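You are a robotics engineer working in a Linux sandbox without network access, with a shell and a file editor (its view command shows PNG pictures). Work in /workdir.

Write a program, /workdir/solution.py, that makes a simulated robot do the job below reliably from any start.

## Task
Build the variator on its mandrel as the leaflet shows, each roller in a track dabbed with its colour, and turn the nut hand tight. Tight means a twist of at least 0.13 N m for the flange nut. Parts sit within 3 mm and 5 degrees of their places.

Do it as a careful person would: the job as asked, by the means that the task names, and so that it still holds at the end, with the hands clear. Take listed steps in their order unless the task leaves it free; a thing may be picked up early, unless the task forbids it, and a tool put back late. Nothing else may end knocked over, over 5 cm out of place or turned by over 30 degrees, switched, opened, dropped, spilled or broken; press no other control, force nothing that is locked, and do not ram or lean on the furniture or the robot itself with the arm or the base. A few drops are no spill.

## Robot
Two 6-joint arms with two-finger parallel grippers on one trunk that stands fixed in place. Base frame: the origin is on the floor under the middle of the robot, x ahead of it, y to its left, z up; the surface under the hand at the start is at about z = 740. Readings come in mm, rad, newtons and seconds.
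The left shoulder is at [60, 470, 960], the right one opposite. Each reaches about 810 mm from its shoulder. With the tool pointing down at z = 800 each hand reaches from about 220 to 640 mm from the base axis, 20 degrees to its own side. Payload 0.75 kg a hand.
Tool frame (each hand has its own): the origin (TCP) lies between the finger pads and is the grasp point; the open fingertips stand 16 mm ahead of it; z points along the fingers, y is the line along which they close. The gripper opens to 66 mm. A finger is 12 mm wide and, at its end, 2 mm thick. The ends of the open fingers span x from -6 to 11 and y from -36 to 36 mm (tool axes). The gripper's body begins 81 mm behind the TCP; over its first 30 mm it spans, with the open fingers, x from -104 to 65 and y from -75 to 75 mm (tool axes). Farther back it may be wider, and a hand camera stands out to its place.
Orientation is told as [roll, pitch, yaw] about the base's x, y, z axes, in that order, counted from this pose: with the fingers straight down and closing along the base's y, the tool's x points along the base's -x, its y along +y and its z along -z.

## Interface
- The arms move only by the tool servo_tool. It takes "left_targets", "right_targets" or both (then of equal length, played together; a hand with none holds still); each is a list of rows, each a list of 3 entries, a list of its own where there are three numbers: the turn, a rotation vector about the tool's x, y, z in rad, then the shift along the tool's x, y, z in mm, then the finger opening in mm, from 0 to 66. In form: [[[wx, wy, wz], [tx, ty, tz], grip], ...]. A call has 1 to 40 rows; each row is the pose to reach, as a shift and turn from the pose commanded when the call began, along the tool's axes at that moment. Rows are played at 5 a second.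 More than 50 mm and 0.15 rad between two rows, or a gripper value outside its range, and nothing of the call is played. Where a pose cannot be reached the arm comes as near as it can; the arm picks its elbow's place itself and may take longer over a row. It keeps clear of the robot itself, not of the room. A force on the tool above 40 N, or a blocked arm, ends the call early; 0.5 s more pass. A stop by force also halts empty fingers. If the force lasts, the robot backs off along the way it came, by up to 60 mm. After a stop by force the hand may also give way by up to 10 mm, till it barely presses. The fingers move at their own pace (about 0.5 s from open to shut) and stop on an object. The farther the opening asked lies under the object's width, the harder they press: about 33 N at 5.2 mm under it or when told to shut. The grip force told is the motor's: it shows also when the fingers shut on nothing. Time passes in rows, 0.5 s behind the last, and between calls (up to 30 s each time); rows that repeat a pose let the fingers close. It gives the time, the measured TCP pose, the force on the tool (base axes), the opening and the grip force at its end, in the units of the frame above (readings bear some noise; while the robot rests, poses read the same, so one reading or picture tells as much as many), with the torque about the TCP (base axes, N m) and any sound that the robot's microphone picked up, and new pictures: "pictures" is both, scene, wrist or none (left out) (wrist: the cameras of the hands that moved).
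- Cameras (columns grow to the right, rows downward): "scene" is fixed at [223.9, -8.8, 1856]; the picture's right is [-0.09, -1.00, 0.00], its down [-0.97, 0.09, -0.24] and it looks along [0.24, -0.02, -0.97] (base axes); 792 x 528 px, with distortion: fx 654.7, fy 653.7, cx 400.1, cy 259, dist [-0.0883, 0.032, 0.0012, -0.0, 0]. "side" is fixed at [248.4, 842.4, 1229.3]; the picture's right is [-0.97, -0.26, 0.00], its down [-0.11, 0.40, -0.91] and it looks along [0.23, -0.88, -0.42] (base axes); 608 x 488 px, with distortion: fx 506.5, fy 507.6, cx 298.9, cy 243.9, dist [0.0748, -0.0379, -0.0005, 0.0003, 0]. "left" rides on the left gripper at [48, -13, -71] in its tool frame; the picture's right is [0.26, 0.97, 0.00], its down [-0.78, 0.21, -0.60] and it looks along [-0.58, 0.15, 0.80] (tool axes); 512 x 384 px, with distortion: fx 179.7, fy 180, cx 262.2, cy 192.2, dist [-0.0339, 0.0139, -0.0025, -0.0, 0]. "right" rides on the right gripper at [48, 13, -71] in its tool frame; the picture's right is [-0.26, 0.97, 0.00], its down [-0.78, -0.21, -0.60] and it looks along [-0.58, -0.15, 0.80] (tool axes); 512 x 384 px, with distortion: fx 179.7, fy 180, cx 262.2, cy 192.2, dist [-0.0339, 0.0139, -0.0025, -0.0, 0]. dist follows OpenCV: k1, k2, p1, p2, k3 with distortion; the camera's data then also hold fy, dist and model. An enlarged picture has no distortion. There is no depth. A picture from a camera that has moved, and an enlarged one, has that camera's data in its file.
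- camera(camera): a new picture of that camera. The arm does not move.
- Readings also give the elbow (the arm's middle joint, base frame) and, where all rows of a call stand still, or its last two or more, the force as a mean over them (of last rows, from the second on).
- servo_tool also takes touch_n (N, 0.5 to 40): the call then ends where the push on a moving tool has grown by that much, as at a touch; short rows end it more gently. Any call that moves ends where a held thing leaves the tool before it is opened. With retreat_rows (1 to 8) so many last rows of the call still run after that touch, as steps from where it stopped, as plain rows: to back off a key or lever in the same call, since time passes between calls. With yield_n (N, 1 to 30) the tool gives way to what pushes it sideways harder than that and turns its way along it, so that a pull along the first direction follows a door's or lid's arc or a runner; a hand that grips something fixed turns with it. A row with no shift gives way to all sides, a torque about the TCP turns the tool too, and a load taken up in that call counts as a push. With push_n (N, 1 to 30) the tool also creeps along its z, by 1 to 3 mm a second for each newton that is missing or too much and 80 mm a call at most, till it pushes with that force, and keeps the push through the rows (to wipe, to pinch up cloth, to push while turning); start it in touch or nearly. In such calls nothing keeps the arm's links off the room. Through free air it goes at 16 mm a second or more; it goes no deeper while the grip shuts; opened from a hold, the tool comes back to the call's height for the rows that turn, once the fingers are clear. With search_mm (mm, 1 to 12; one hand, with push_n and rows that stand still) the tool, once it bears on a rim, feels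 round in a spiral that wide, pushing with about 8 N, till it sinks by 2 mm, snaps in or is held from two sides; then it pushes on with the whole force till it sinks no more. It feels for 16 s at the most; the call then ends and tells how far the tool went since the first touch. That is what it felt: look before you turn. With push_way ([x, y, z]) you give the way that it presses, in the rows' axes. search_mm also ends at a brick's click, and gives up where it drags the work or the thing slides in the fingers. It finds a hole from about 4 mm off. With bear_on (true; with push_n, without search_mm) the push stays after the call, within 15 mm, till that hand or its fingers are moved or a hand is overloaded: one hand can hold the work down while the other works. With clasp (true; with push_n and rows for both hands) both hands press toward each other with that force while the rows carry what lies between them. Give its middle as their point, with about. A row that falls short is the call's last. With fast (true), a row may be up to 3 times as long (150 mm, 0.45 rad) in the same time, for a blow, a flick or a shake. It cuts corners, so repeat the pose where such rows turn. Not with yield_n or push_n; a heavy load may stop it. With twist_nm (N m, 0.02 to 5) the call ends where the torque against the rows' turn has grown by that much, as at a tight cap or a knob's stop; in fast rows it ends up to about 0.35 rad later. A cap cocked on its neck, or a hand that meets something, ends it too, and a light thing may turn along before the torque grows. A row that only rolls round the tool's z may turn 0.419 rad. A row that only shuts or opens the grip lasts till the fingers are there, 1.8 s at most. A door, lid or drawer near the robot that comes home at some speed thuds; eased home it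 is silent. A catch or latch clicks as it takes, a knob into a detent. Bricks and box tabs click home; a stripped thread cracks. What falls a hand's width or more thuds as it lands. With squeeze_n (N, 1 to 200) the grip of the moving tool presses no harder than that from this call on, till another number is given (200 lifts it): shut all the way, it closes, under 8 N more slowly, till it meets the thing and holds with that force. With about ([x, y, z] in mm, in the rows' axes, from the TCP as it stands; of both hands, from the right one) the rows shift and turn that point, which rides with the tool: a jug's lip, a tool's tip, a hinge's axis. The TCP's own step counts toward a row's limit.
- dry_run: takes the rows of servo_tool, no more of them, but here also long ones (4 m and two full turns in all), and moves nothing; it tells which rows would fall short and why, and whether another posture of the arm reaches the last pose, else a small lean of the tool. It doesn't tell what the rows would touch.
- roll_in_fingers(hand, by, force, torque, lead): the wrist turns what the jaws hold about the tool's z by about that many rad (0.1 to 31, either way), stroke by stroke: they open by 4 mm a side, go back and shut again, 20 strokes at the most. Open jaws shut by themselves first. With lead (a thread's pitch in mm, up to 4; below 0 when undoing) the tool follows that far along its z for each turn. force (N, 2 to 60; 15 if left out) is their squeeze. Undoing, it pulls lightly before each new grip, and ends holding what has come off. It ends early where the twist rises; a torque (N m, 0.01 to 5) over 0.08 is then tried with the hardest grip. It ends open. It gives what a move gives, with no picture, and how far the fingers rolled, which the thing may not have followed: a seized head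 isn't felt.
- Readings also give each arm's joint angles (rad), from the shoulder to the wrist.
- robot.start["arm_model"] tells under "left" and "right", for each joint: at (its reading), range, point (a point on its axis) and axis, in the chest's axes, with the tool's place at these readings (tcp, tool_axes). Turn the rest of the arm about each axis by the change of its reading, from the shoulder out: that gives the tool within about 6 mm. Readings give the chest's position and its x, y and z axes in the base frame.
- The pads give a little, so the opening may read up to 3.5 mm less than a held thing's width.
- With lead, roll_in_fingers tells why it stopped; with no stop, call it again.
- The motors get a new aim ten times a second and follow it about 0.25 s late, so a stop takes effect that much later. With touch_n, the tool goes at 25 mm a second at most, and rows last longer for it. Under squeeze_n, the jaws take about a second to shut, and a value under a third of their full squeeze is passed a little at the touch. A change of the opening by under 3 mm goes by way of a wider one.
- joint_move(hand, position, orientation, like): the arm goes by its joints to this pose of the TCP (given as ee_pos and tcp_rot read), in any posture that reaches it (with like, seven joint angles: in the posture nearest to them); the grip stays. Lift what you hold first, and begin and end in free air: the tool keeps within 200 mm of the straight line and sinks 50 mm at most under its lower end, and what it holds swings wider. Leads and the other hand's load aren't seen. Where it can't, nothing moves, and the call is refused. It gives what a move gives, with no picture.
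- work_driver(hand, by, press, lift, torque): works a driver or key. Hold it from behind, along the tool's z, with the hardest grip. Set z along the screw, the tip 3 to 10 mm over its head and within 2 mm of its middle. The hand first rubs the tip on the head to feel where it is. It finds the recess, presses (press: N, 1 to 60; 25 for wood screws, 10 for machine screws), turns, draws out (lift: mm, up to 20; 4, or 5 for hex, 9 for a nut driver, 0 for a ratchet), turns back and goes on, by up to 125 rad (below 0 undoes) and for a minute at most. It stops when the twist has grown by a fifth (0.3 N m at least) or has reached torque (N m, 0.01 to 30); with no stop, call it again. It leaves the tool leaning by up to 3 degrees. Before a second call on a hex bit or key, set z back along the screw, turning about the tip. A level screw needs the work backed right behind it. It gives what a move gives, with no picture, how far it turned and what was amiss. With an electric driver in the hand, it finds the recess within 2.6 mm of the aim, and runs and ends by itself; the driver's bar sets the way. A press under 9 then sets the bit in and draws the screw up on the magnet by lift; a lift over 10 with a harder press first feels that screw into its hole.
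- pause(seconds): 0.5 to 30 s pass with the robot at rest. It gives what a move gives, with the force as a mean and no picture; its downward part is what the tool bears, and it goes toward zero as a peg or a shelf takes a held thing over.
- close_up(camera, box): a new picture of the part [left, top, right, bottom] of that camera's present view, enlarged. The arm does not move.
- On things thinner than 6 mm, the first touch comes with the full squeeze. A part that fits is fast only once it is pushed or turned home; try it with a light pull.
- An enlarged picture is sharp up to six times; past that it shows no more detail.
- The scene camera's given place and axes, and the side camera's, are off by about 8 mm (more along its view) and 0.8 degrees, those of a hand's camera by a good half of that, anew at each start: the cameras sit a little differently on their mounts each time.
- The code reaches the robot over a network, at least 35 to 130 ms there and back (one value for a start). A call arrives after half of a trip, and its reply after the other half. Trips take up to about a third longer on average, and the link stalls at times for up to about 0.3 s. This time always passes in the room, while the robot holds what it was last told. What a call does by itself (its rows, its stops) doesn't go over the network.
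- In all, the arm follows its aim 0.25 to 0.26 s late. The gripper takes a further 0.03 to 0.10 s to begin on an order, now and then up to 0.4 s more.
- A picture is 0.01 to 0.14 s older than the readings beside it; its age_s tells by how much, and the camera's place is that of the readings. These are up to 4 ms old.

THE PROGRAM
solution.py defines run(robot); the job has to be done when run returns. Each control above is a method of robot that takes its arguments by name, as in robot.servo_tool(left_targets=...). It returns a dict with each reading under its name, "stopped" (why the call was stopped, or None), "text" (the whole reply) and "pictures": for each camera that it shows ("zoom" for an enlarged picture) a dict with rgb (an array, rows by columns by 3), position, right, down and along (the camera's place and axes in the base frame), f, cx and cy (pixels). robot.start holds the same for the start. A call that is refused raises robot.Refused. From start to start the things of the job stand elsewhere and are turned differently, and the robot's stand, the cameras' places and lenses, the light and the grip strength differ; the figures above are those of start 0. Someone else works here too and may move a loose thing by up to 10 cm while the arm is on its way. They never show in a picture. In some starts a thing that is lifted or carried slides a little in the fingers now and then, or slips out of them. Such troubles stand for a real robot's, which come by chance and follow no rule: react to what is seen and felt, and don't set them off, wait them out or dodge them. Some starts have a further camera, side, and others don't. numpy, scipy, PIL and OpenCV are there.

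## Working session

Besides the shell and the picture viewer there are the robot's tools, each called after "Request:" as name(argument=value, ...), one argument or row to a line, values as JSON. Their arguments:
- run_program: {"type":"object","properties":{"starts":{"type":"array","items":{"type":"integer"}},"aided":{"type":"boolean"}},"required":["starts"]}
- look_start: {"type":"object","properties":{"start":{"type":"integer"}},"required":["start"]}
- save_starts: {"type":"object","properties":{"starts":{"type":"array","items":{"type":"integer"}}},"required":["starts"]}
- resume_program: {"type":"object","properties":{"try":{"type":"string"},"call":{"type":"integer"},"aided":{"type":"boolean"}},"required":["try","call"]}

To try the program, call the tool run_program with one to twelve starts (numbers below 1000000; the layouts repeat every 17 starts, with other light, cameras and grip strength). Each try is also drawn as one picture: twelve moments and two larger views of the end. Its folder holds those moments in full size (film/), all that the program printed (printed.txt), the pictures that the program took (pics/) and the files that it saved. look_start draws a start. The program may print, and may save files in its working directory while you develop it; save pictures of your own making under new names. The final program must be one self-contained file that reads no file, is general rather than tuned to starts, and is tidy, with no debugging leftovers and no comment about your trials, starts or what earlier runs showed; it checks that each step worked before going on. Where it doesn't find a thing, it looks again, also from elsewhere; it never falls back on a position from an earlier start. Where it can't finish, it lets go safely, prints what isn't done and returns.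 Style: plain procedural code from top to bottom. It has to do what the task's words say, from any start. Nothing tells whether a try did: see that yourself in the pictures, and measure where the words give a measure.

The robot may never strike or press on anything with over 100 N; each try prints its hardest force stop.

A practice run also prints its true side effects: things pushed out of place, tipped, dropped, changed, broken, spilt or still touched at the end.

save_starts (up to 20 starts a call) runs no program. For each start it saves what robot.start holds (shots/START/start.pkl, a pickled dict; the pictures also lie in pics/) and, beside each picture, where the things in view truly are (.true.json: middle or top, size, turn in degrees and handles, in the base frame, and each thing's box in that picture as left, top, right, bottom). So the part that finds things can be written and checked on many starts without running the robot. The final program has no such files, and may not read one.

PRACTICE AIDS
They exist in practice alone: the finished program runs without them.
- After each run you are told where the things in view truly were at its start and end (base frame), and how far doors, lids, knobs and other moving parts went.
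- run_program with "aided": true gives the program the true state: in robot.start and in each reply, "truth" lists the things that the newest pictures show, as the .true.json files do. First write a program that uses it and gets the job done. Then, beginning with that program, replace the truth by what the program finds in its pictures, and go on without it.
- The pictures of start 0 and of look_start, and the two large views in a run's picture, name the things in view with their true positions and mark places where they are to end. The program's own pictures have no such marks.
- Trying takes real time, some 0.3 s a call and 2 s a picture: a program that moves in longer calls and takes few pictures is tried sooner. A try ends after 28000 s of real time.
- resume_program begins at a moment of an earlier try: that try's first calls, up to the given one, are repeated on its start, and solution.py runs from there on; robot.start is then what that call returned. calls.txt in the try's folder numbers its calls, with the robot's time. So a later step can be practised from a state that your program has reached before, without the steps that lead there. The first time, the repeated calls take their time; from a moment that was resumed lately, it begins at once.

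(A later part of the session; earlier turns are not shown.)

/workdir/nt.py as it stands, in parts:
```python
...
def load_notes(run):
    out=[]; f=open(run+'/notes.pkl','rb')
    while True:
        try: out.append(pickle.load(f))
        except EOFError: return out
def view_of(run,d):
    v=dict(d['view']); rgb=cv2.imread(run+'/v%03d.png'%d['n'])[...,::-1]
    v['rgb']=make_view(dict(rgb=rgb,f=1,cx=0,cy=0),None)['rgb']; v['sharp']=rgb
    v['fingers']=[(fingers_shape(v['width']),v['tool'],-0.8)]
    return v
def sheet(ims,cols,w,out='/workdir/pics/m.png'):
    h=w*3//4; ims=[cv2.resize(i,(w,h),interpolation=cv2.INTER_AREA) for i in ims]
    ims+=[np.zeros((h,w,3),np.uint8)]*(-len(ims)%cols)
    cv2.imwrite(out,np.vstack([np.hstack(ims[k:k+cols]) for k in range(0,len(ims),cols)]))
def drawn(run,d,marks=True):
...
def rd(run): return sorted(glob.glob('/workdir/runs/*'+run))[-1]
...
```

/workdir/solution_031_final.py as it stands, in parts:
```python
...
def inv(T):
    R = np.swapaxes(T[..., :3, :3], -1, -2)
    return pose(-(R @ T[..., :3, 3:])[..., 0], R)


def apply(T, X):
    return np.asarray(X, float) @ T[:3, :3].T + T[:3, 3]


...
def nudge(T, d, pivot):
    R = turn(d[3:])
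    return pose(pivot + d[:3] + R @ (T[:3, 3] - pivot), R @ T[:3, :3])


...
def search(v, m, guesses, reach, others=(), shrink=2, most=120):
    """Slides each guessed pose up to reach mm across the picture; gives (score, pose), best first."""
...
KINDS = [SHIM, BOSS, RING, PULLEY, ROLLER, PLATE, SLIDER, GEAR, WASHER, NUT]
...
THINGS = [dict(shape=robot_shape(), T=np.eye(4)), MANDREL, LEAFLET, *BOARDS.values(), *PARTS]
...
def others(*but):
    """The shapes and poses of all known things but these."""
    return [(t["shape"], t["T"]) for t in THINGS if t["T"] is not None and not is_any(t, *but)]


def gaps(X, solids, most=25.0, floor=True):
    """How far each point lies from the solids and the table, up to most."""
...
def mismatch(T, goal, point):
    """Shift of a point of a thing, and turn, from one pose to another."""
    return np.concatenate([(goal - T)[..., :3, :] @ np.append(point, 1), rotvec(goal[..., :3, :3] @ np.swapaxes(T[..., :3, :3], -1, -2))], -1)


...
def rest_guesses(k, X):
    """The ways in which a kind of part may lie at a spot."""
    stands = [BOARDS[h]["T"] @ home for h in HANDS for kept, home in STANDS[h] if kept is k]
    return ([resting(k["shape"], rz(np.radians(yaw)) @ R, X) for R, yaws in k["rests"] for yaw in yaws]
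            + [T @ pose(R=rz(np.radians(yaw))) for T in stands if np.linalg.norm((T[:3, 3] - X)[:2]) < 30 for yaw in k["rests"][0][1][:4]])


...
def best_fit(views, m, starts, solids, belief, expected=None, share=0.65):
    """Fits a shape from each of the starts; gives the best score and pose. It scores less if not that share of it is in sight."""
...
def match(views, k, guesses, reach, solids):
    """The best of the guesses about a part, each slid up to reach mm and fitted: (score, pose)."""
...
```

View /workdir/pics/m.png

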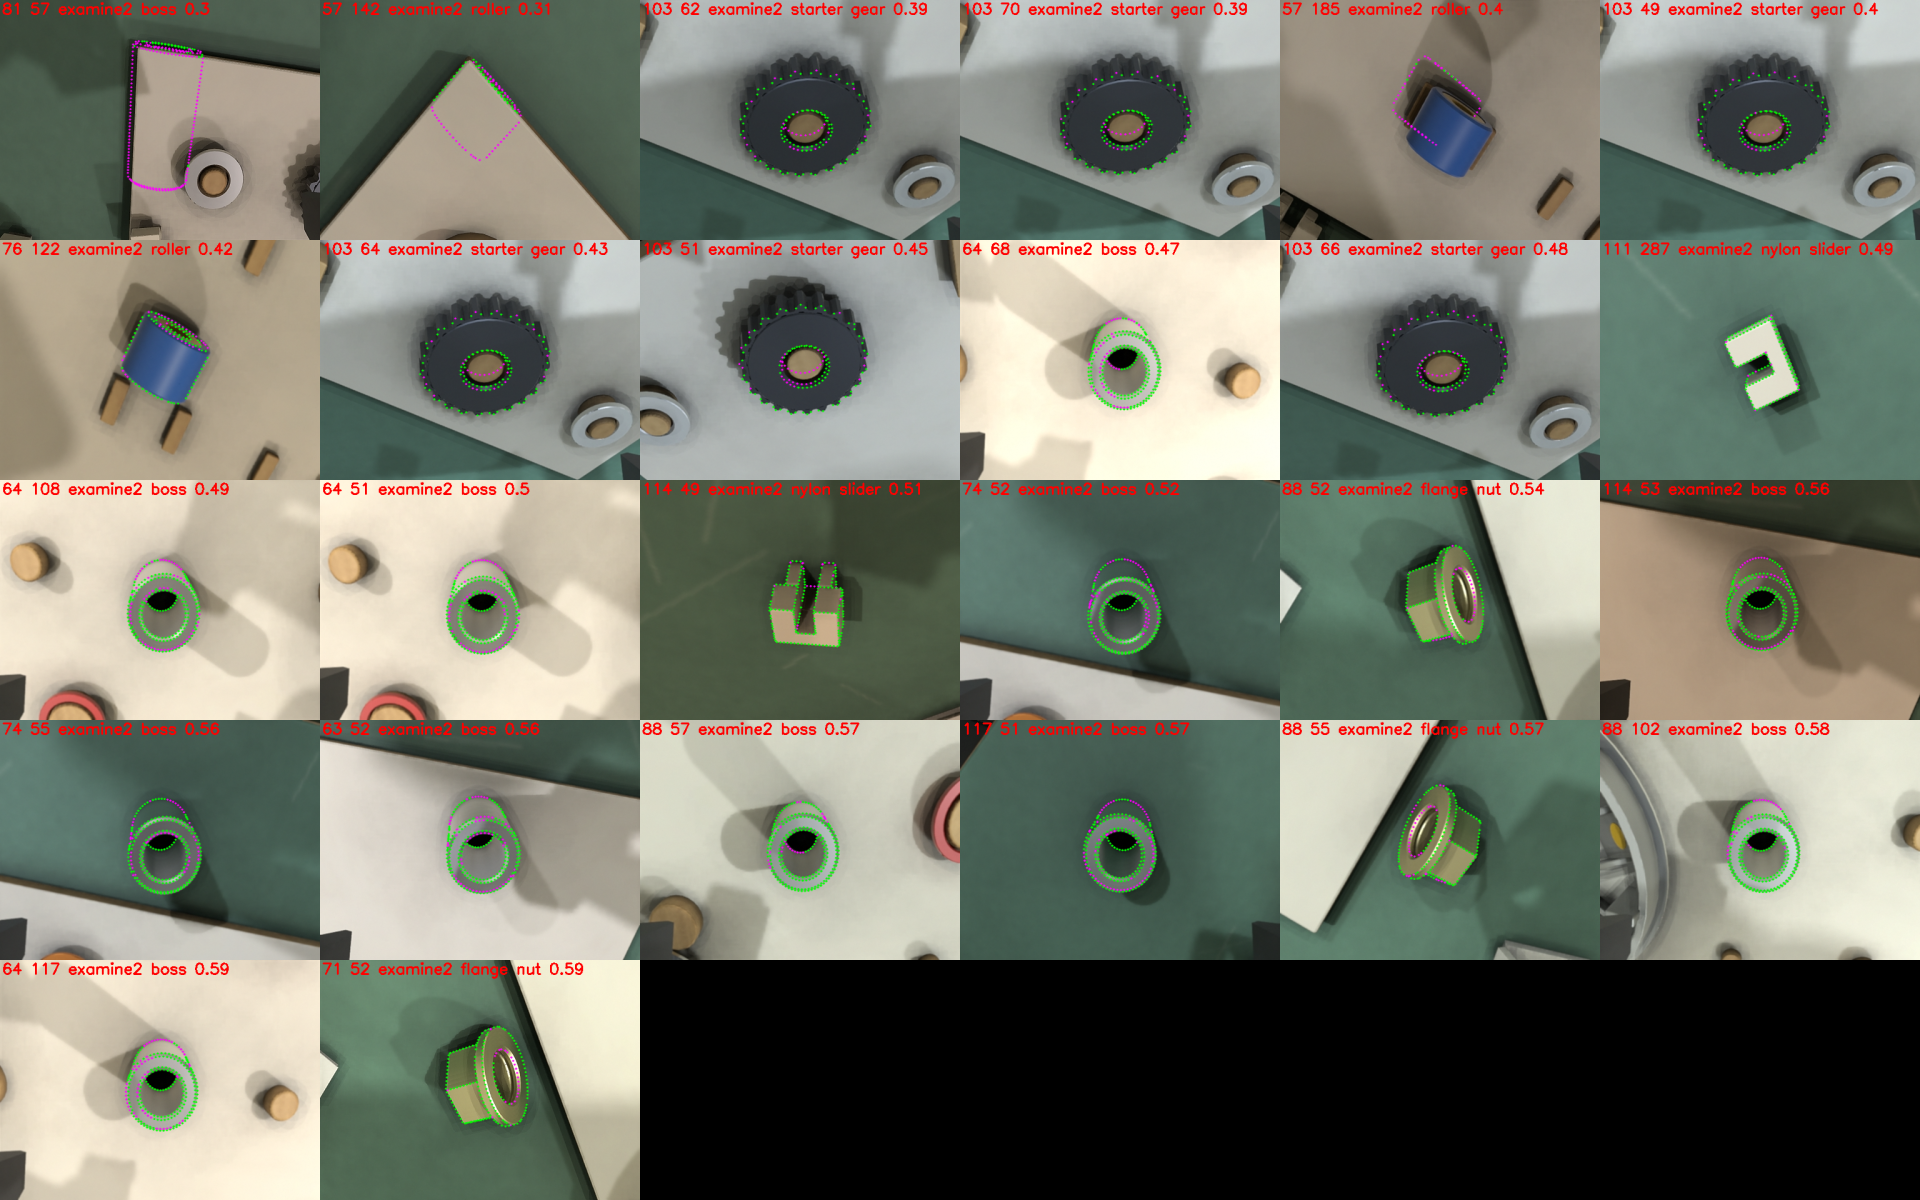

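```bash
cd /workdir && cat > t4.py <<'E'
from nt import *
R=[]
for run in sorted(glob.glob('/workdir/runs/0[23]*_start*')):
    if not os.path.exists(run+'/notes.pkl'): continue
    N=load_notes(run)
    for a,d in zip(N,N[1:]):
        if d['tag'].startswith('examine2') and d['score']<0.56:
            for t,T in zip(THINGS,d['things']): t['T']=T
            k=[k for k in KINDS if d['tag'].endswith(k['name'])][0]; T=a['items'][0][1]; X=apply(T,k['shape']['middle'])
            s,U=match([view_of(run,d)],k,[T]+rest_guesses(k,X),8,others())
            R.append((d['score'],run[-3:],d['n'],k['name'][-6:],max(a['score']),s,np.linalg.norm(apply(U,k['shape']['middle'])-X),np.mean(gaps(apply(U,k['shape']['X']),others(),floor=False)<-1.5)))
for r in sorted(R): print('%.2f %s %d %s first %.2f alone %.2f d %.1f overlap %.2f'%r)
E
python3 t4.py; grep "stand" runs/031_start103/trace.txt | cut -c1-60; grep -h "stand starter" runs/03*/trace.txt | awk '{printf "%s ",$NF}'
```

```text
0.22 t56 139 roller first 0.62 alone 0.28 d 4.4 overlap 0.00
0.26 t53 167 roller first 0.50 alone 0.36 d 2.2 overlap 0.00
0.28 111 60 boss first 0.58 alone 0.22 d 11.9 overlap 0.00
0.28 t81 112 boss first 0.54 alone 0.44 d 3.4 overlap 0.00
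0.30 t64 58 boss first 0.55 alone 0.38 d 4.1 overlap 0.00
0.30 t81 57 boss first 0.54 alone 0.47 d 3.0 overlap 0.00
0.31 t57 142 roller first 0.63 alone 0.61 d 2.6 overlap 0.00
0.39 103 62 r gear first 0.64 alone 0.61 d 1.5 overlap 0.00
0.39 103 70 r gear first 0.64 alone 0.62 d 1.4 overlap 0.00
0.40 t57 185 roller first 0.58 alone 0.41 d 6.2 overlap 0.10
0.40 103 49 r gear first 0.63 alone 0.62 d 0.9 overlap 0.00
0.42 t76 122 roller first 0.62 alone 0.60 d 1.2 overlap 0.00
0.43 103 64 r gear first 0.61 alone 0.63 d 1.6 overlap 0.00
0.43 112 59 ge nut first 0.60 alone 0.63 d 0.7 overlap 0.00
0.45 103 51 r gear first 0.64 alone 0.67 d 0.7 overlap 0.00
0.47 t64 68 boss first 0.67 alone 0.72 d 0.7 overlap 0.00
0.48 103 66 r gear first 0.62 alone 0.63 d 0.6 overlap 0.00
0.48 112 223 ge nut first 0.55 alone 0.64 d 0.5 overlap 0.00
0.49 111 287 slider first 0.68 alone 0.83 d 1.0 overlap 0.00
0.49 112 49 ge nut first 0.60 alone 0.60 d 0.4 overlap 0.00
0.49 t64 108 boss first 0.64 alone 0.63 d 0.9 overlap 0.00
0.50 112 217 ge nut first 0.60 alone 0.59 d 0.4 overlap 0.00
0.50 t64 51 boss first 0.67 alone 0.65 d 0.9 overlap 0.00
0.51 114 49 slider first 0.67 alone 0.78 d 2.3 overlap 0.00
0.51 112 215 ge nut first 0.62 alone 0.58 d 0.3 overlap 0.00
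0.52 112 63 ge nut first 0.58 alone 0.58 d 0.2 overlap 0.00
0.52 112 278 ge nut first 0.59 alone 0.58 d 0.1 overlap 0.00
0.52 t74 52 boss first 0.59 alone 0.68 d 0.5 overlap 0.00
0.53 112 272 ge nut first 0.57 alone 0.59 d 0.1 overlap 0.00
0.53 112 270 ge nut first 0.60 alone 0.59 d 0.3 overlap 0.00
0.54 112 55 ge nut first 0.63 alone 0.58 d 0.3 overlap 0.00
0.54 t88 52 ge nut first 0.65 alone 0.72 d 0.6 overlap 0.00
0.56 112 325 ge nut first 0.58 alone 0.61 d 0.1 overlap 0.00
0.56 114 53 boss first 0.67 alone 0.69 d 0.4 overlap 0.00
  74    82 stand copper shim v 0.86
  74    82 stand red ring v 0.79
  74    82 stand starter gear v 0.42
  78    93 stand washer v 0.67
  78    93 stand roller v 0.74
  78    93 stand roller v 0.68
  78    93 stand roller v 0.65
  78    93 stand roller v 0.68
  78    93 stand roller v 0.67
  78    93 stand roller v 0.71
0.64 0.63 0.5 0.59 0.52 0.58 0.56 0.49 0.56 0.6 0.56 0.42 0.65 0.59 0.51 0.55 0.46 0.62 0.39 0.49 0.67 0.48 
```

```bash
cd /workdir && awk '/PUT sliding/{f=1} /dabs/{f=0} f' runs/031_start109/trace.txt | grep -v "CHECK\|work" | cut -c12- | tr -s ' ' | awk '/settled/{last=$0; n++; next} /crept/{if(n)print n"x"last; n=0} {print}' | grep -v "^ *off" | cut -c1-90 | head -75
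```

```text
PUT sliding pulley face left True 10.79 0 40.9
held sliding pulley face v74 0.68
 slid [ 0.06 -0.03 -0.12 0.09 0.05 -0.02] width 31.7
1x settled [-0.69 -0.23 -1.36] [ 1.4 -0.4 0.1]
 crept to [ 1.19 -1.37 40.59] force [ 1.4 -1.4 4.9]
 crept to [ 1.28 -1.43 40.26] force [ 1.5 -0.9 5.5]
 left 40.26 lift 0
held sliding pulley face v76 0.67
 slid [ 0.2 0.01 -0.15 0.21 2.47 -0.05] width 31.7
1x settled [ 0.4 0.17 -1.45] [-2. 2.5 -0.1]
 crept to [ 1.63 -1.63 41.56] force [-0.8 -0.9 4.1]
 crept to [ 1.87 -1.71 41.39] force [-1.1 -0.9 4.9]
 left 41.39 lift 0
held sliding pulley face v78 0.67
 slid [ 0.28 -0.04 -0.15 0.11 2.48 -0.1 ] width 31.7
1x settled [ 0.17 -0.68 -0.5 ] [-1.7 1.6 -0.1]
 crept to [ 3.63 -1.71 42.65] force [ 1.6 -1.9 3.9]
 left 42.65 lift 0
held sliding pulley face v80 0.68
 slid [0.03 0.01 0.06 0.02 0.08 0.01] width 31.7
2x settled [-0.64 0.15 0.38] [ 1.1 -0.8 0.3]
 crept to [ 1.08 -1.18 40.77] force [-0.1 -0.4 5.3]
 left 40.77 lift 0
held sliding pulley face v82 0.66
 slid [ 0.14 0.02 -0.13 0.02 1.69 -0.03] width 31.7
3x settled [ 0.1 -0.87 0.33] [-1.8 0.7 -0.1]
 crept to [ 0.1 0.74 33.96] force [ 0.5 -0.5 1.1]
 crept to [ 0.6 -0.38 27.48] force [-0.9 0.1 5.1]
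 crept to [ 0.52 -0.18 25.18] force [-2.1 0.2 4.9]
 crept to [ 0.38 -0.21 24.38] force [-1.6 -0.2 4.8]
 crept to [ 0.27 -0.25 23.59] force [-1.2 1. 5.2]
 crept to [ 0.48 -0.25 22.89] force [-2.3 1.3 5.5]
 crept to [ 0.29 -0.23 22.09] force [-1.6 0.4 4.8]
 crept to [ 0.3 -0.23 21.19] force [-2.3 0.7 4.4]
 crept to [ 0.36 0.02 20.58] force [-1.6 0.7 4.4]
 crept to [ 0.27 -0.07 19.78] force [-1.6 2.1 4.4]
 crept to [ 0.29 -0.26 18.78] force [-2.5 0.8 4.6]
 crept to [ 0.21 0.06 17.68] force [-1.3 0.2 3.7]
 crept to [-0.07 0.07 16.47] force [-2.2 1.2 3.9]
 crept to [-0.06 -0.12 15.47] force [-2.9 0.1 3.8]
 crept to [-0.05 -0.11 14.97] force [-2.2 1.6 3.9]
 crept to [ 0.05 0.09 14.57] force [-3. 1.7 4.1]
 left 14.57 lift 0
held sliding pulley face v84 0.67
 slid [-0.02 -0.03 0.14 0.1 -0.91 -0.13] width 31.7
2x settled [-1.07 0.35 -1.94] [-2.6 1. -1. ]
 crept to [ 2.81 -2.47 42.37] force [ 1.1 -2.4 3.6]
 left 42.37 lift 0
held sliding pulley face v86 0.67
 slid [ 0.01 -0. 0.01 0. 0.02 0.01] width 31.7
3x settled [-0.32 0.52 -3.01] [ 1.2 -1.9 0.5]
 crept to [ 2.89 -1.33 42.64] force [ 0.2 -1.8 4. ]
 crept to [ 3.01 -1.54 42.57] force [-0.8 0.6 5.4]
 left 42.57 lift 0
held sliding pulley face v88 0.67
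 slid [-0.01 0.01 -0.06 -0.03 0.14 -0.02] width 31.7
3x settled [-0.72 -0.83 -0.99] [-2.2 1.6 -0.8]
 crept to [-0.44 0.59 34.97] force [ 0.8 -1.3 0.3]
 crept to [-0.3 0.13 10.46] force [ 0.5 -0.6 1.1]
 crept to [ 0.14 -0.15 0.15] force [-1.6 3. 6.7]
 crept to [ 0.14 -0.15 0.15] force [-4.6 4. 5.7]
 left 0.15 lift 0
seated sliding pulley face v90 0.77
```

```bash
cd /workdir && awk '/PUT red/{f=1} /MOVE slid/{f=0} f' runs/031_start102/trace.txt | grep -v "CHECK\|work" | cut -c12- | tr -s ' ' | awk '/settled/{last=$0; n++; next} /crept/{if(n)print n"x"last; n=0} {print}' | cut -c1-90 | head -75
```

```text
PUT red ring left True 12.18 3 41.
held red ring v69 0.69
 slid [ 0.21 0.06 -0.01 -0.02 0.19 0.01] width 31.
 off [-0.11 0.09 0.09 -0.01 0. -0.03]
1x settled [-0.24 0.62 -0.55] [ 1.5 -2.8 2.9]
 crept to [ 1.51 -0.57 43.93] force [ 0.7 -0.6 7.5]
 crept to [ 1.51 -0.61 43.72] force [ 1.4 -1.5 7.3]
 left 43.72 lift 3
held red ring v71 0.63
 slid [ 0.52 -0.31 -1.61 0.09 6.32 0.15] width 31.
 off [ 0.13 0.35 -0.02 0. 0. 0.13]
1x settled [ 0.38 0.44 -0.57] [ 1.6 -0.4 3.2]
 crept to [ 0.04 -1. 45.53] force [-9.3 9.2 8.7]
 left 45.53 lift 3
held red ring v73 0.64
 slid [ 0.04 -0.06 -0.34 -0.15 3.65 0.18] width 31.
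 off [-0.29 0.01 -0.04 -0. -0. -0.03]
3x settled [ 0.41 -0.2 0.27] [ 1.9 -1.8 2.8]
 crept to [ 0.08 -0.25 45.91] force [-1.7 1.5 9.1]
 left 45.91 lift 3
held red ring v75 0.56
 slid [ 0.56 -0.11 -1.15 0.03 1.36 -0.02] width 31.
 off [-0. 0.19 0.2 -0. -0. -0.03]
1x settled [-0.41 0.22 -0.61] [ 2.6 -1.1 2.7]
 crept to [ 2.64 -1.58 48.18] force [ 0.6 -0.5 6.6]
 left 48.18 lift 3
held red ring v77 0.62
 slid [-0.04 -0. 0.13 -0.12 0.04 0.1 ] width 31.
 off [-0.19 -0.12 0.09 -0. 0. 0.02]
2x settled [ 0.07 -0.42 0.86] [-1.9 1.9 2.7]
 crept to [ 2.4 -2.43 47.3 ] force [-1.5 0.1 7.5]
 left 47.3 lift 3
held red ring v79 0.59
 slid [ 0.06 -0.01 -0.21 0.05 1.05 -0.05] width 31.
 off [ 0.27 0.07 0.14 -0. -0.01 0.01]
1x settled [ 0.45 -0.53 -0.88] [ 1.3 -1.8 2.7]
 crept to [-1.04 1.06 36.71] force [ 1.2 -2.8 4.7]
 crept to [-1.05 1.02 12.64] force [-0.1 -1.9 4.3]
 crept to [-0.72 1.04 3.75] force [-8.7 7. 10.1]
 crept to [-0.63 1.26 3.66] force [-7.4 7.4 8.1]
 left 3.66 lift 3
seated red ring v81 0.77
 off [ 0.39 -0.19 -0.28 -0.35 0. 0.01]
```

```bash
cd /workdir && cat > t5.py <<'E'
from nt import *
run=rd(sys.argv[1]); ims=[]
for d in load_notes(run):
    if d['n'] in eval(sys.argv[2]) and d['tag'].startswith('held'):
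        v=view_of(run,d); i,T=d['items'][0]; m=THINGS[i]['shape']; T0=[U for t,U in zip(THINGS,d['things']) if t['shape'] is m and U is not None and np.linalg.norm(U[:3,3]-T[:3,3])<15][0]
        axes=np.kron(np.eye(2),v['tool'][:3,:3]); belief=axes@np.diag(1/np.r_[1.5,0.4,1.5,np.radians([2,8,3])]**2)@axes.T
        pad=apply(T0,[0,0,11.4]); 
        G=[nudge(T0,np.r_[0,0,0,a*v['tool'][:3,1]],pad) for a in np.radians(np.arange(-30,31,5))]
        F=[best_fit([v],m,[g],[],belief/4,share=0.4) for _,g in search(v,m,G,6,[],3)]
        F.sort(key=lambda f:-f[0])
        print(d['n'],d['score'],v['width'])
        for s,U in F[:6]: print('  %.2f'%s,mismatch(inv(v['tool'])@T0,inv(v['tool'])@U,m['middle'])*[1,1,1,57,57,57], (inv(v['tool'])@U)[:3,3])
        ims+=[drawn(run,d,False),drawn(run,d),drawn(run,dict(d,items=[(i,F[0][1])],score=F[0][0]))]
sheet(ims,3,640)
E
python3 t5.py 031_start112 152,153
```

```text
152 0.6450592249445584 17.1
  0.80 [-0.91  0.25 -0.35  0.43 -0.09  0.44] [-4.08  0.17 19.95]
  0.79 [-0.91  0.25 -0.34  0.43 -0.1   0.43] [-4.09  0.17 19.95]
  0.79 [-0.91  0.25 -0.34  0.44 -0.09  0.44] [-4.09  0.17 19.95]
  0.79 [-0.91  0.25 -0.34  0.44 -0.09  0.44] [-4.09  0.17 19.96]
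  0.78 [-0.91  0.25 -0.35  0.43 -0.09  0.44] [-4.08  0.17 19.95]
  0.78 [-0.9   0.25 -0.37  0.4  -0.12  0.43] [-4.08  0.17 19.93]
153 0.7091274382726437 17.1
  0.79 [ -0.2   -0.31  -3.47  -0.42 -15.62   0.12] [-4.96  0.33 20.19]
  0.79 [ -0.21  -0.31  -3.45  -0.43 -15.62   0.14] [-4.97  0.33 20.21]
  0.79 [ -0.2   -0.31  -3.47  -0.41 -15.61   0.15] [-4.96  0.32 20.2 ]
  0.79 [ -0.2   -0.31  -3.46  -0.41 -15.61   0.15] [-4.97  0.32 20.21]
  0.78 [ -0.24  -0.3   -3.41  -0.35 -15.61   0.13] [-5.    0.33 20.26]
  0.73 [-0.98  0.33  1.84 -0.64 -0.16 -0.06] [-4.2   1.01 26.81]
```

View /workdir/pics/m.png

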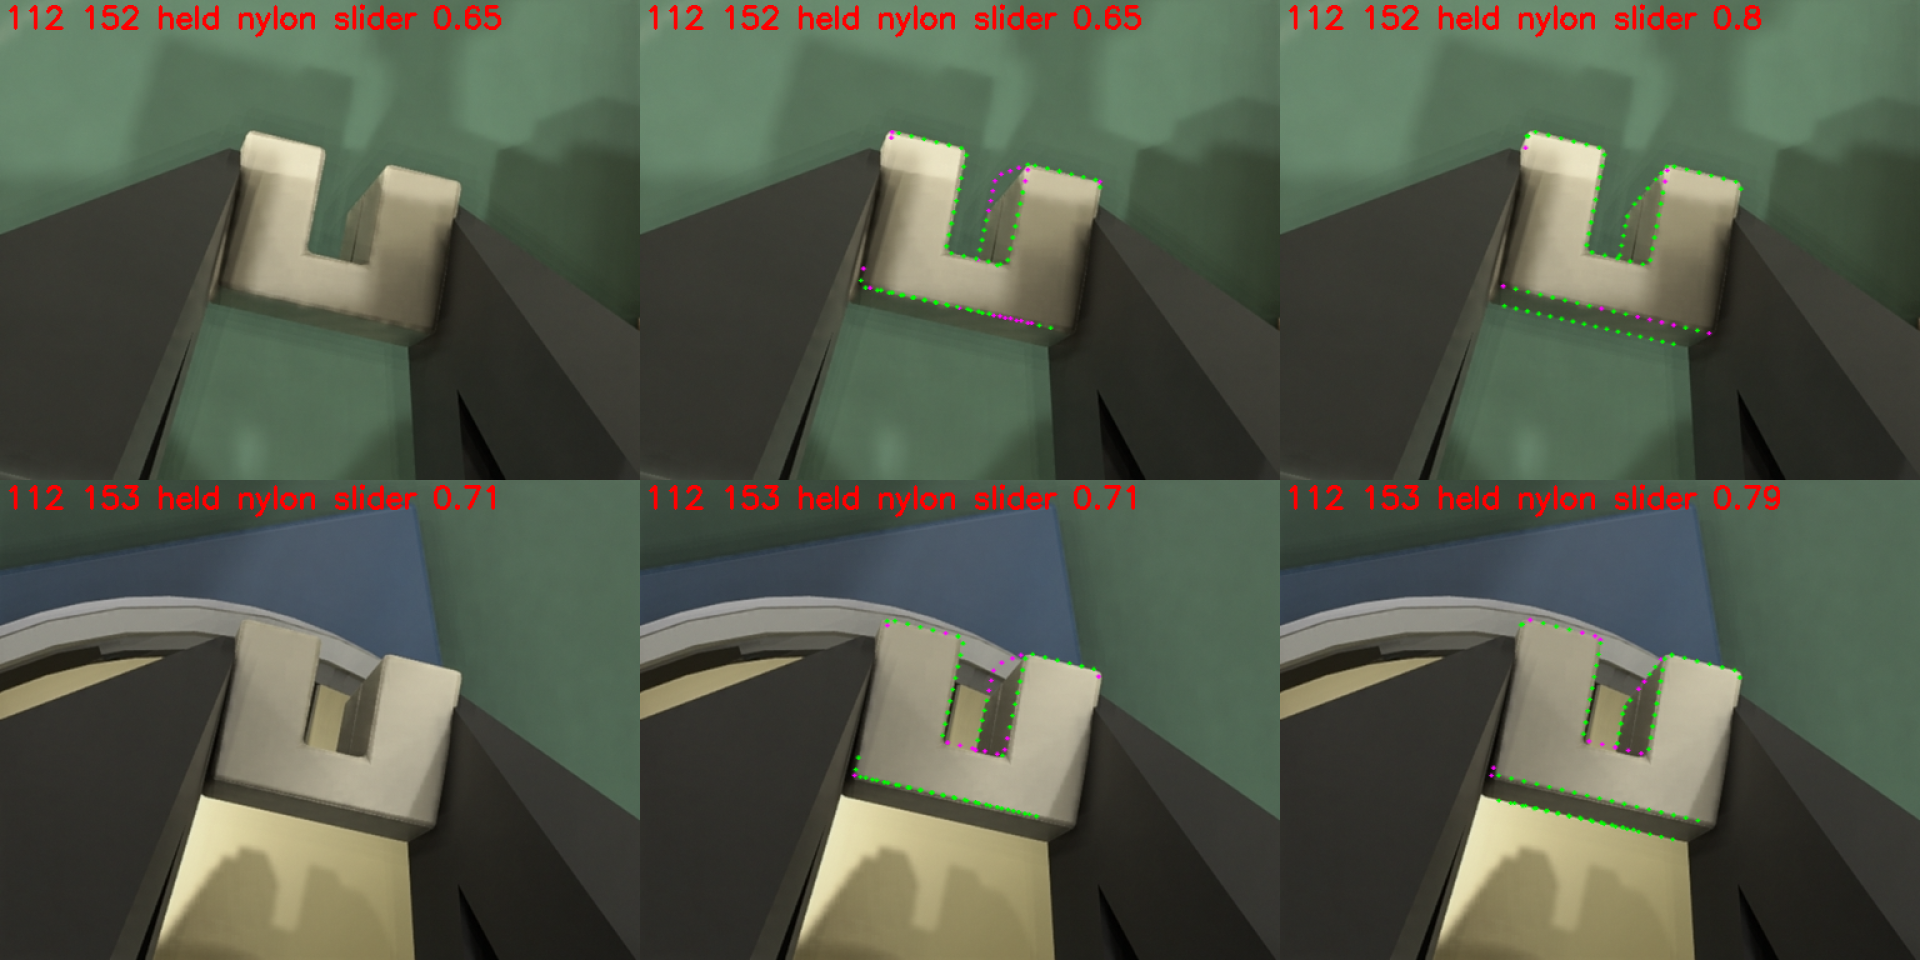

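```bash
cd /workdir; wc -l dev/*; cat dev/a_base.py dev/b_shape.py
```

```text
    87 dev/a_base.py
    97 dev/b_shape.py
   193 dev/c_fit.py
    85 dev/d_arm.py
   112 dev/e_parts.py
   122 dev/e_world.py
   132 dev/f_calib.py
   183 dev/g_move.py
   135 dev/g_survey.py
   179 dev/h_find.py
   244 dev/h_plan.py
   325 dev/i_do.py
   202 dev/j_job.py
    20 dev/k_run.py
    76 dev/z_log.py
  2192 total
import numpy as np
import cv2
from scipy.optimize import lsq_linear
from scipy.spatial.transform import Rotation

cv2.setNumThreads(1)
UP = np.array([0.0, 0.0, 1.0])
DOWN = np.diag([-1.0, 1.0, -1.0])
TABLE = 740.0
HANDS = ("left", "right")
SHOULDER = {"left": np.array([60.0, 470.0, 960.0]), "right": np.array([60.0, -470.0, 960.0])}
SIGN = {"left": np.array([-1, 1, 1, -1, 1, -1]), "right": np.ones(6)}
UPPER, CRANK, FORE, HAND = 305.85, 0.19595, 300.0, 199.75
W = {}


def rz(a):
    c, s = np.cos(a), np.sin(a)
    o = 0 * c
    return np.moveaxis(np.array([[c, -s, o], [s, c, o], [o, o, o + 1]]), (0, 1), (-2, -1))


def ry(a):
    c, s = np.cos(a), np.sin(a)
    o = 0 * c
    return np.moveaxis(np.array([[c, o, s], [o, o + 1, o], [-s, o, c]]), (0, 1), (-2, -1))


def turn(v):
    return cv2.Rodrigues(np.array(v, float))[0]


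def rotvec(R):
    return Rotation.from_matrix(R).as_rotvec()


def pose(p=(0, 0, 0), R=np.eye(3)):
    p, R = np.asarray(p, float), np.asarray(R, float)
    T = np.zeros(np.broadcast_shapes(p.shape[:-1], R.shape[:-2]) + (4, 4))
    T[..., :3, :3], T[..., :3, 3], T[..., 3, 3] = R, p, 1
    return T


def inv(T):
    R = np.swapaxes(T[..., :3, :3], -1, -2)
    return pose(-(R @ T[..., :3, 3:])[..., 0], R)


def apply(T, X):
    return np.asarray(X, float) @ T[:3, :3].T + T[:3, 3]


def shifted(T, d):
    return pose(T[..., :3, 3] + d, T[..., :3, :3])


def unit(v):
    return v / (np.linalg.norm(v, axis=-1, keepdims=True) + 1e-12)


def wrap(a, period=2 * np.pi):
    return (a + period / 2) % period - period / 2


def tool_axes(yaw, tilt):
    """Fingers down, turned by yaw, their tips then swung by tilt away from the hand camera."""
    return rz(yaw) @ ry(-tilt) @ DOWN


def forward(h, q):
    A = rz(q[..., 0])
    B = A @ ry(q[..., 1] + q[..., 2])
    R = B @ rz(q[..., 3]) @ ry(q[..., 4]) @ rz(q[..., 5])
    p = SHOULDER[h] + UPPER * (A @ ry(q[..., 1] + CRANK))[..., 2] + FORE * B[..., 2] + HAND * R[..., 2]
    return pose(p, R)


def inverse(h, T):
    """Joint angles for tool poses; a pose out of reach gives a straight elbow."""
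    w = T[..., :3, 3] - HAND * T[..., :3, 2] - SHOULDER[h]
    r = np.hypot(w[..., 0], w[..., 1])
    bend = np.arccos(np.clip((r * r + w[..., 2] ** 2 - UPPER ** 2 - FORE ** 2) / (2 * UPPER * FORE), -1, 1))
    q0 = np.arctan2(w[..., 1], w[..., 0])
    q1 = np.arctan2(r, w[..., 2]) - np.arctan2(FORE * np.sin(bend), UPPER + FORE * np.cos(bend)) - CRANK
    M = np.swapaxes(rz(q0) @ ry(q1 + bend + CRANK), -1, -2) @ T[..., :3, :3]
    return np.stack([q0, q1, bend + CRANK, np.arctan2(M[..., 1, 2], M[..., 0, 2]),
                     np.arccos(np.clip(M[..., 2, 2], -1, 1)), np.arctan2(M[..., 2, 1], -M[..., 2, 0])], -1)


# ---------------------------------------------------------------- shapes

BLOCK_EDGES = np.array([(0, 1), (1, 2), (2, 3), (3, 0), (4, 5), (5, 6), (6, 7), (7, 4), (0, 4), (1, 5), (2, 6), (3, 7)])
BLOCK_FACES = np.array([(0, 1, 2), (4, 5, 6), (0, 1, 5), (1, 2, 6), (2, 3, 7), (3, 0, 4)])


def block(x0, x1, y0, y1, z0, z1, yaw=0.0):
    """The eight corners of a box, lower four first, turned about z."""
    return np.array([(x, y, z) for z in (z0, z1) for x, y in ((x0, y0), (x1, y0), (x1, y1), (x0, y1))], float) @ rz(yaw).T


def outline(points, closed=True):
    points = np.array(points, float)
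    return [(points[k - 1], points[k]) for k in range(0 if closed else 1, len(points))]


def shape(tubes=(), blocks=(), circles=(), sides=(), lines=(), step=1.0):
    """A solid (tubes and convex blocks) with points along the edges that show in a picture.

    tubes: inner radius, outer radius, z0, z1[, x, y]; circles: radius, z[, x, y[, first and last angle]];
    sides: radius, z0, z1[, x, y] of round walls, whose outlines depend on the view; lines: pairs of points."""
    X, D, S = [np.zeros((0, 3))], [np.zeros((0, 3))], [np.zeros((0, 4))]
    for c in circles:
        r, z, x, y, a0, a1 = tuple(c) + (0, 0, 0, 0, 0, 2 * np.pi)[len(c):]
        n = max(6, round((a1 - a0) * round(r) / step))
        a = a0 + (a1 - a0) * (np.arange(n) + 0.5) / n
        X.append(np.stack([x + r * np.cos(a), y + r * np.sin(a), z + 0 * a], 1))
        D.append(np.stack([-np.sin(a), np.cos(a), 0 * a], 1))
    for a, b in lines:
        a, b = np.array(a, float), np.array(b, float)
        n = max(1, round(round(np.linalg.norm(b - a)) / step))
        X.append(a + np.outer((np.arange(n) + 0.5) / n, b - a))
        D.append(np.tile(unit(b - a), (n, 1)))
    for s in sides:
        r, z0, z1, x, y = (tuple(s) + (0, 0))[:5]
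        n = max(1, round(round(z1 - z0) / step))
        S += [[(x, y, z0 + (z1 - z0) * (k + 0.5) / n, r * sign) for k in range(n) for sign in (-1, 1)]]
    corners = np.array(blocks, float).reshape(-1, 8, 3)
    F = corners[:, BLOCK_FACES]
    normal = unit(np.cross(F[:, :, 1] - F[:, :, 0], F[:, :, 2] - F[:, :, 0]))
    normal *= np.sign(((F[:, :, 0] - corners.mean(1)[:, None]) * normal).sum(2))[..., None]
    tubes = np.array([(tuple(t) + (0, 0))[:6] for t in tubes], float).reshape(-1, 6)
    a = np.arange(24) * np.pi / 12
    hull = np.vstack([corners.reshape(-1, 3)] + [np.stack([x + r * np.cos(a), y + r * np.sin(a), z + 0 * a], 1)
                                                 for _, r, z0, z1, x, y in tubes for z in (z0, z1)])
    middle = (hull.min(0) + hull.max(0)) / 2
    return dict(X=np.vstack(X), D=np.vstack(D), step=step, sides=np.vstack(S), tubes=tubes, normal=normal,
                offset=(normal * F[:, :, 0]).sum(2), hull=hull, middle=middle, half=hull.max(0) - middle,
                radius=np.linalg.norm(hull - middle, axis=1).max())


def distance(m, X):
    """How far points lie outside a shape (below zero inside), in the shape's frame."""
    d = np.full(len(X), 1e3)
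    for r0, r1, z0, z1, x, y in m["tubes"]:
        r = np.hypot(X[:, 0] - x, X[:, 1] - y)
        a = np.maximum(r - r1, r0 - r) if r0 else r - r1
        b = np.maximum(z0 - X[:, 2], X[:, 2] - z1)
        d = np.minimum(d, np.where((a > 0) & (b > 0), np.hypot(a, b), np.maximum(a, b)))
    for normal, offset in zip(m["normal"], m["offset"]):
        d = np.minimum(d, (normal @ X.T - offset[:, None]).max(0))
    return d


def hidden(m, X, eye, shrink=0.15):
    """Which points the shape hides from the eye, both given in the shape's frame."""
    V = unit(eye - X) + 1e-9
    far = np.linalg.norm(eye - X, axis=1)
    out = np.zeros(len(X), bool)
    a = V[:, 0] ** 2 + V[:, 1] ** 2
    for r0, r1, z0, z1, x, y in m["tubes"]:
        px, py = X[:, 0] - x, X[:, 1] - y
        mid = -(px * V[:, 0] + py * V[:, 1]) / a
        miss = (px + mid * V[:, 0]) ** 2 + (py + mid * V[:, 1]) ** 2
        outer = np.sqrt(np.maximum((r1 - shrink) ** 2 - miss, 0) / a)
        inner = np.sqrt(np.maximum((r0 + shrink) ** 2 * (r0 > 0) - miss, 0) / a)
        ta, tb = (z0 + shrink - X[:, 2]) / V[:, 2], (z1 - shrink - X[:, 2]) / V[:, 2]
        t0 = np.maximum(np.maximum(np.minimum(ta, tb), mid - outer), 0)
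        t1 = np.minimum(np.minimum(np.maximum(ta, tb), mid + outer), far)
        out |= (t1 > t0) & ((t0 < mid - inner) | (t1 > mid + inner))
    if len(m["normal"]):
        rate = m["normal"] @ V.T
        t = (m["offset"][..., None] - shrink - m["normal"] @ X.T) / rate
        t0 = np.where(rate < 0, t, 0).max(1).clip(0)
        out |= (np.minimum(np.where(rate > 0, t, 1e9).min(1), far) > t0).any(0)
    return out


def edge_points(m, eye):
    """All edge points of a shape with their directions, the outlines of its round walls included."""
    s = m["sides"]
    v = eye[:2] - s[:, :2]
    a = np.arctan2(v[:, 1], v[:, 0]) + np.sign(s[:, 3]) * np.arccos(np.minimum(np.abs(s[:, 3]) / np.hypot(*v.T), 1))
    walls = s[:, :3] + np.abs(s[:, 3:]) * np.stack([np.cos(a), np.sin(a), 0 * a], 1)
    return np.vstack([m["X"], walls]), np.vstack([m["D"], np.tile(UP, (len(s), 1))])
```

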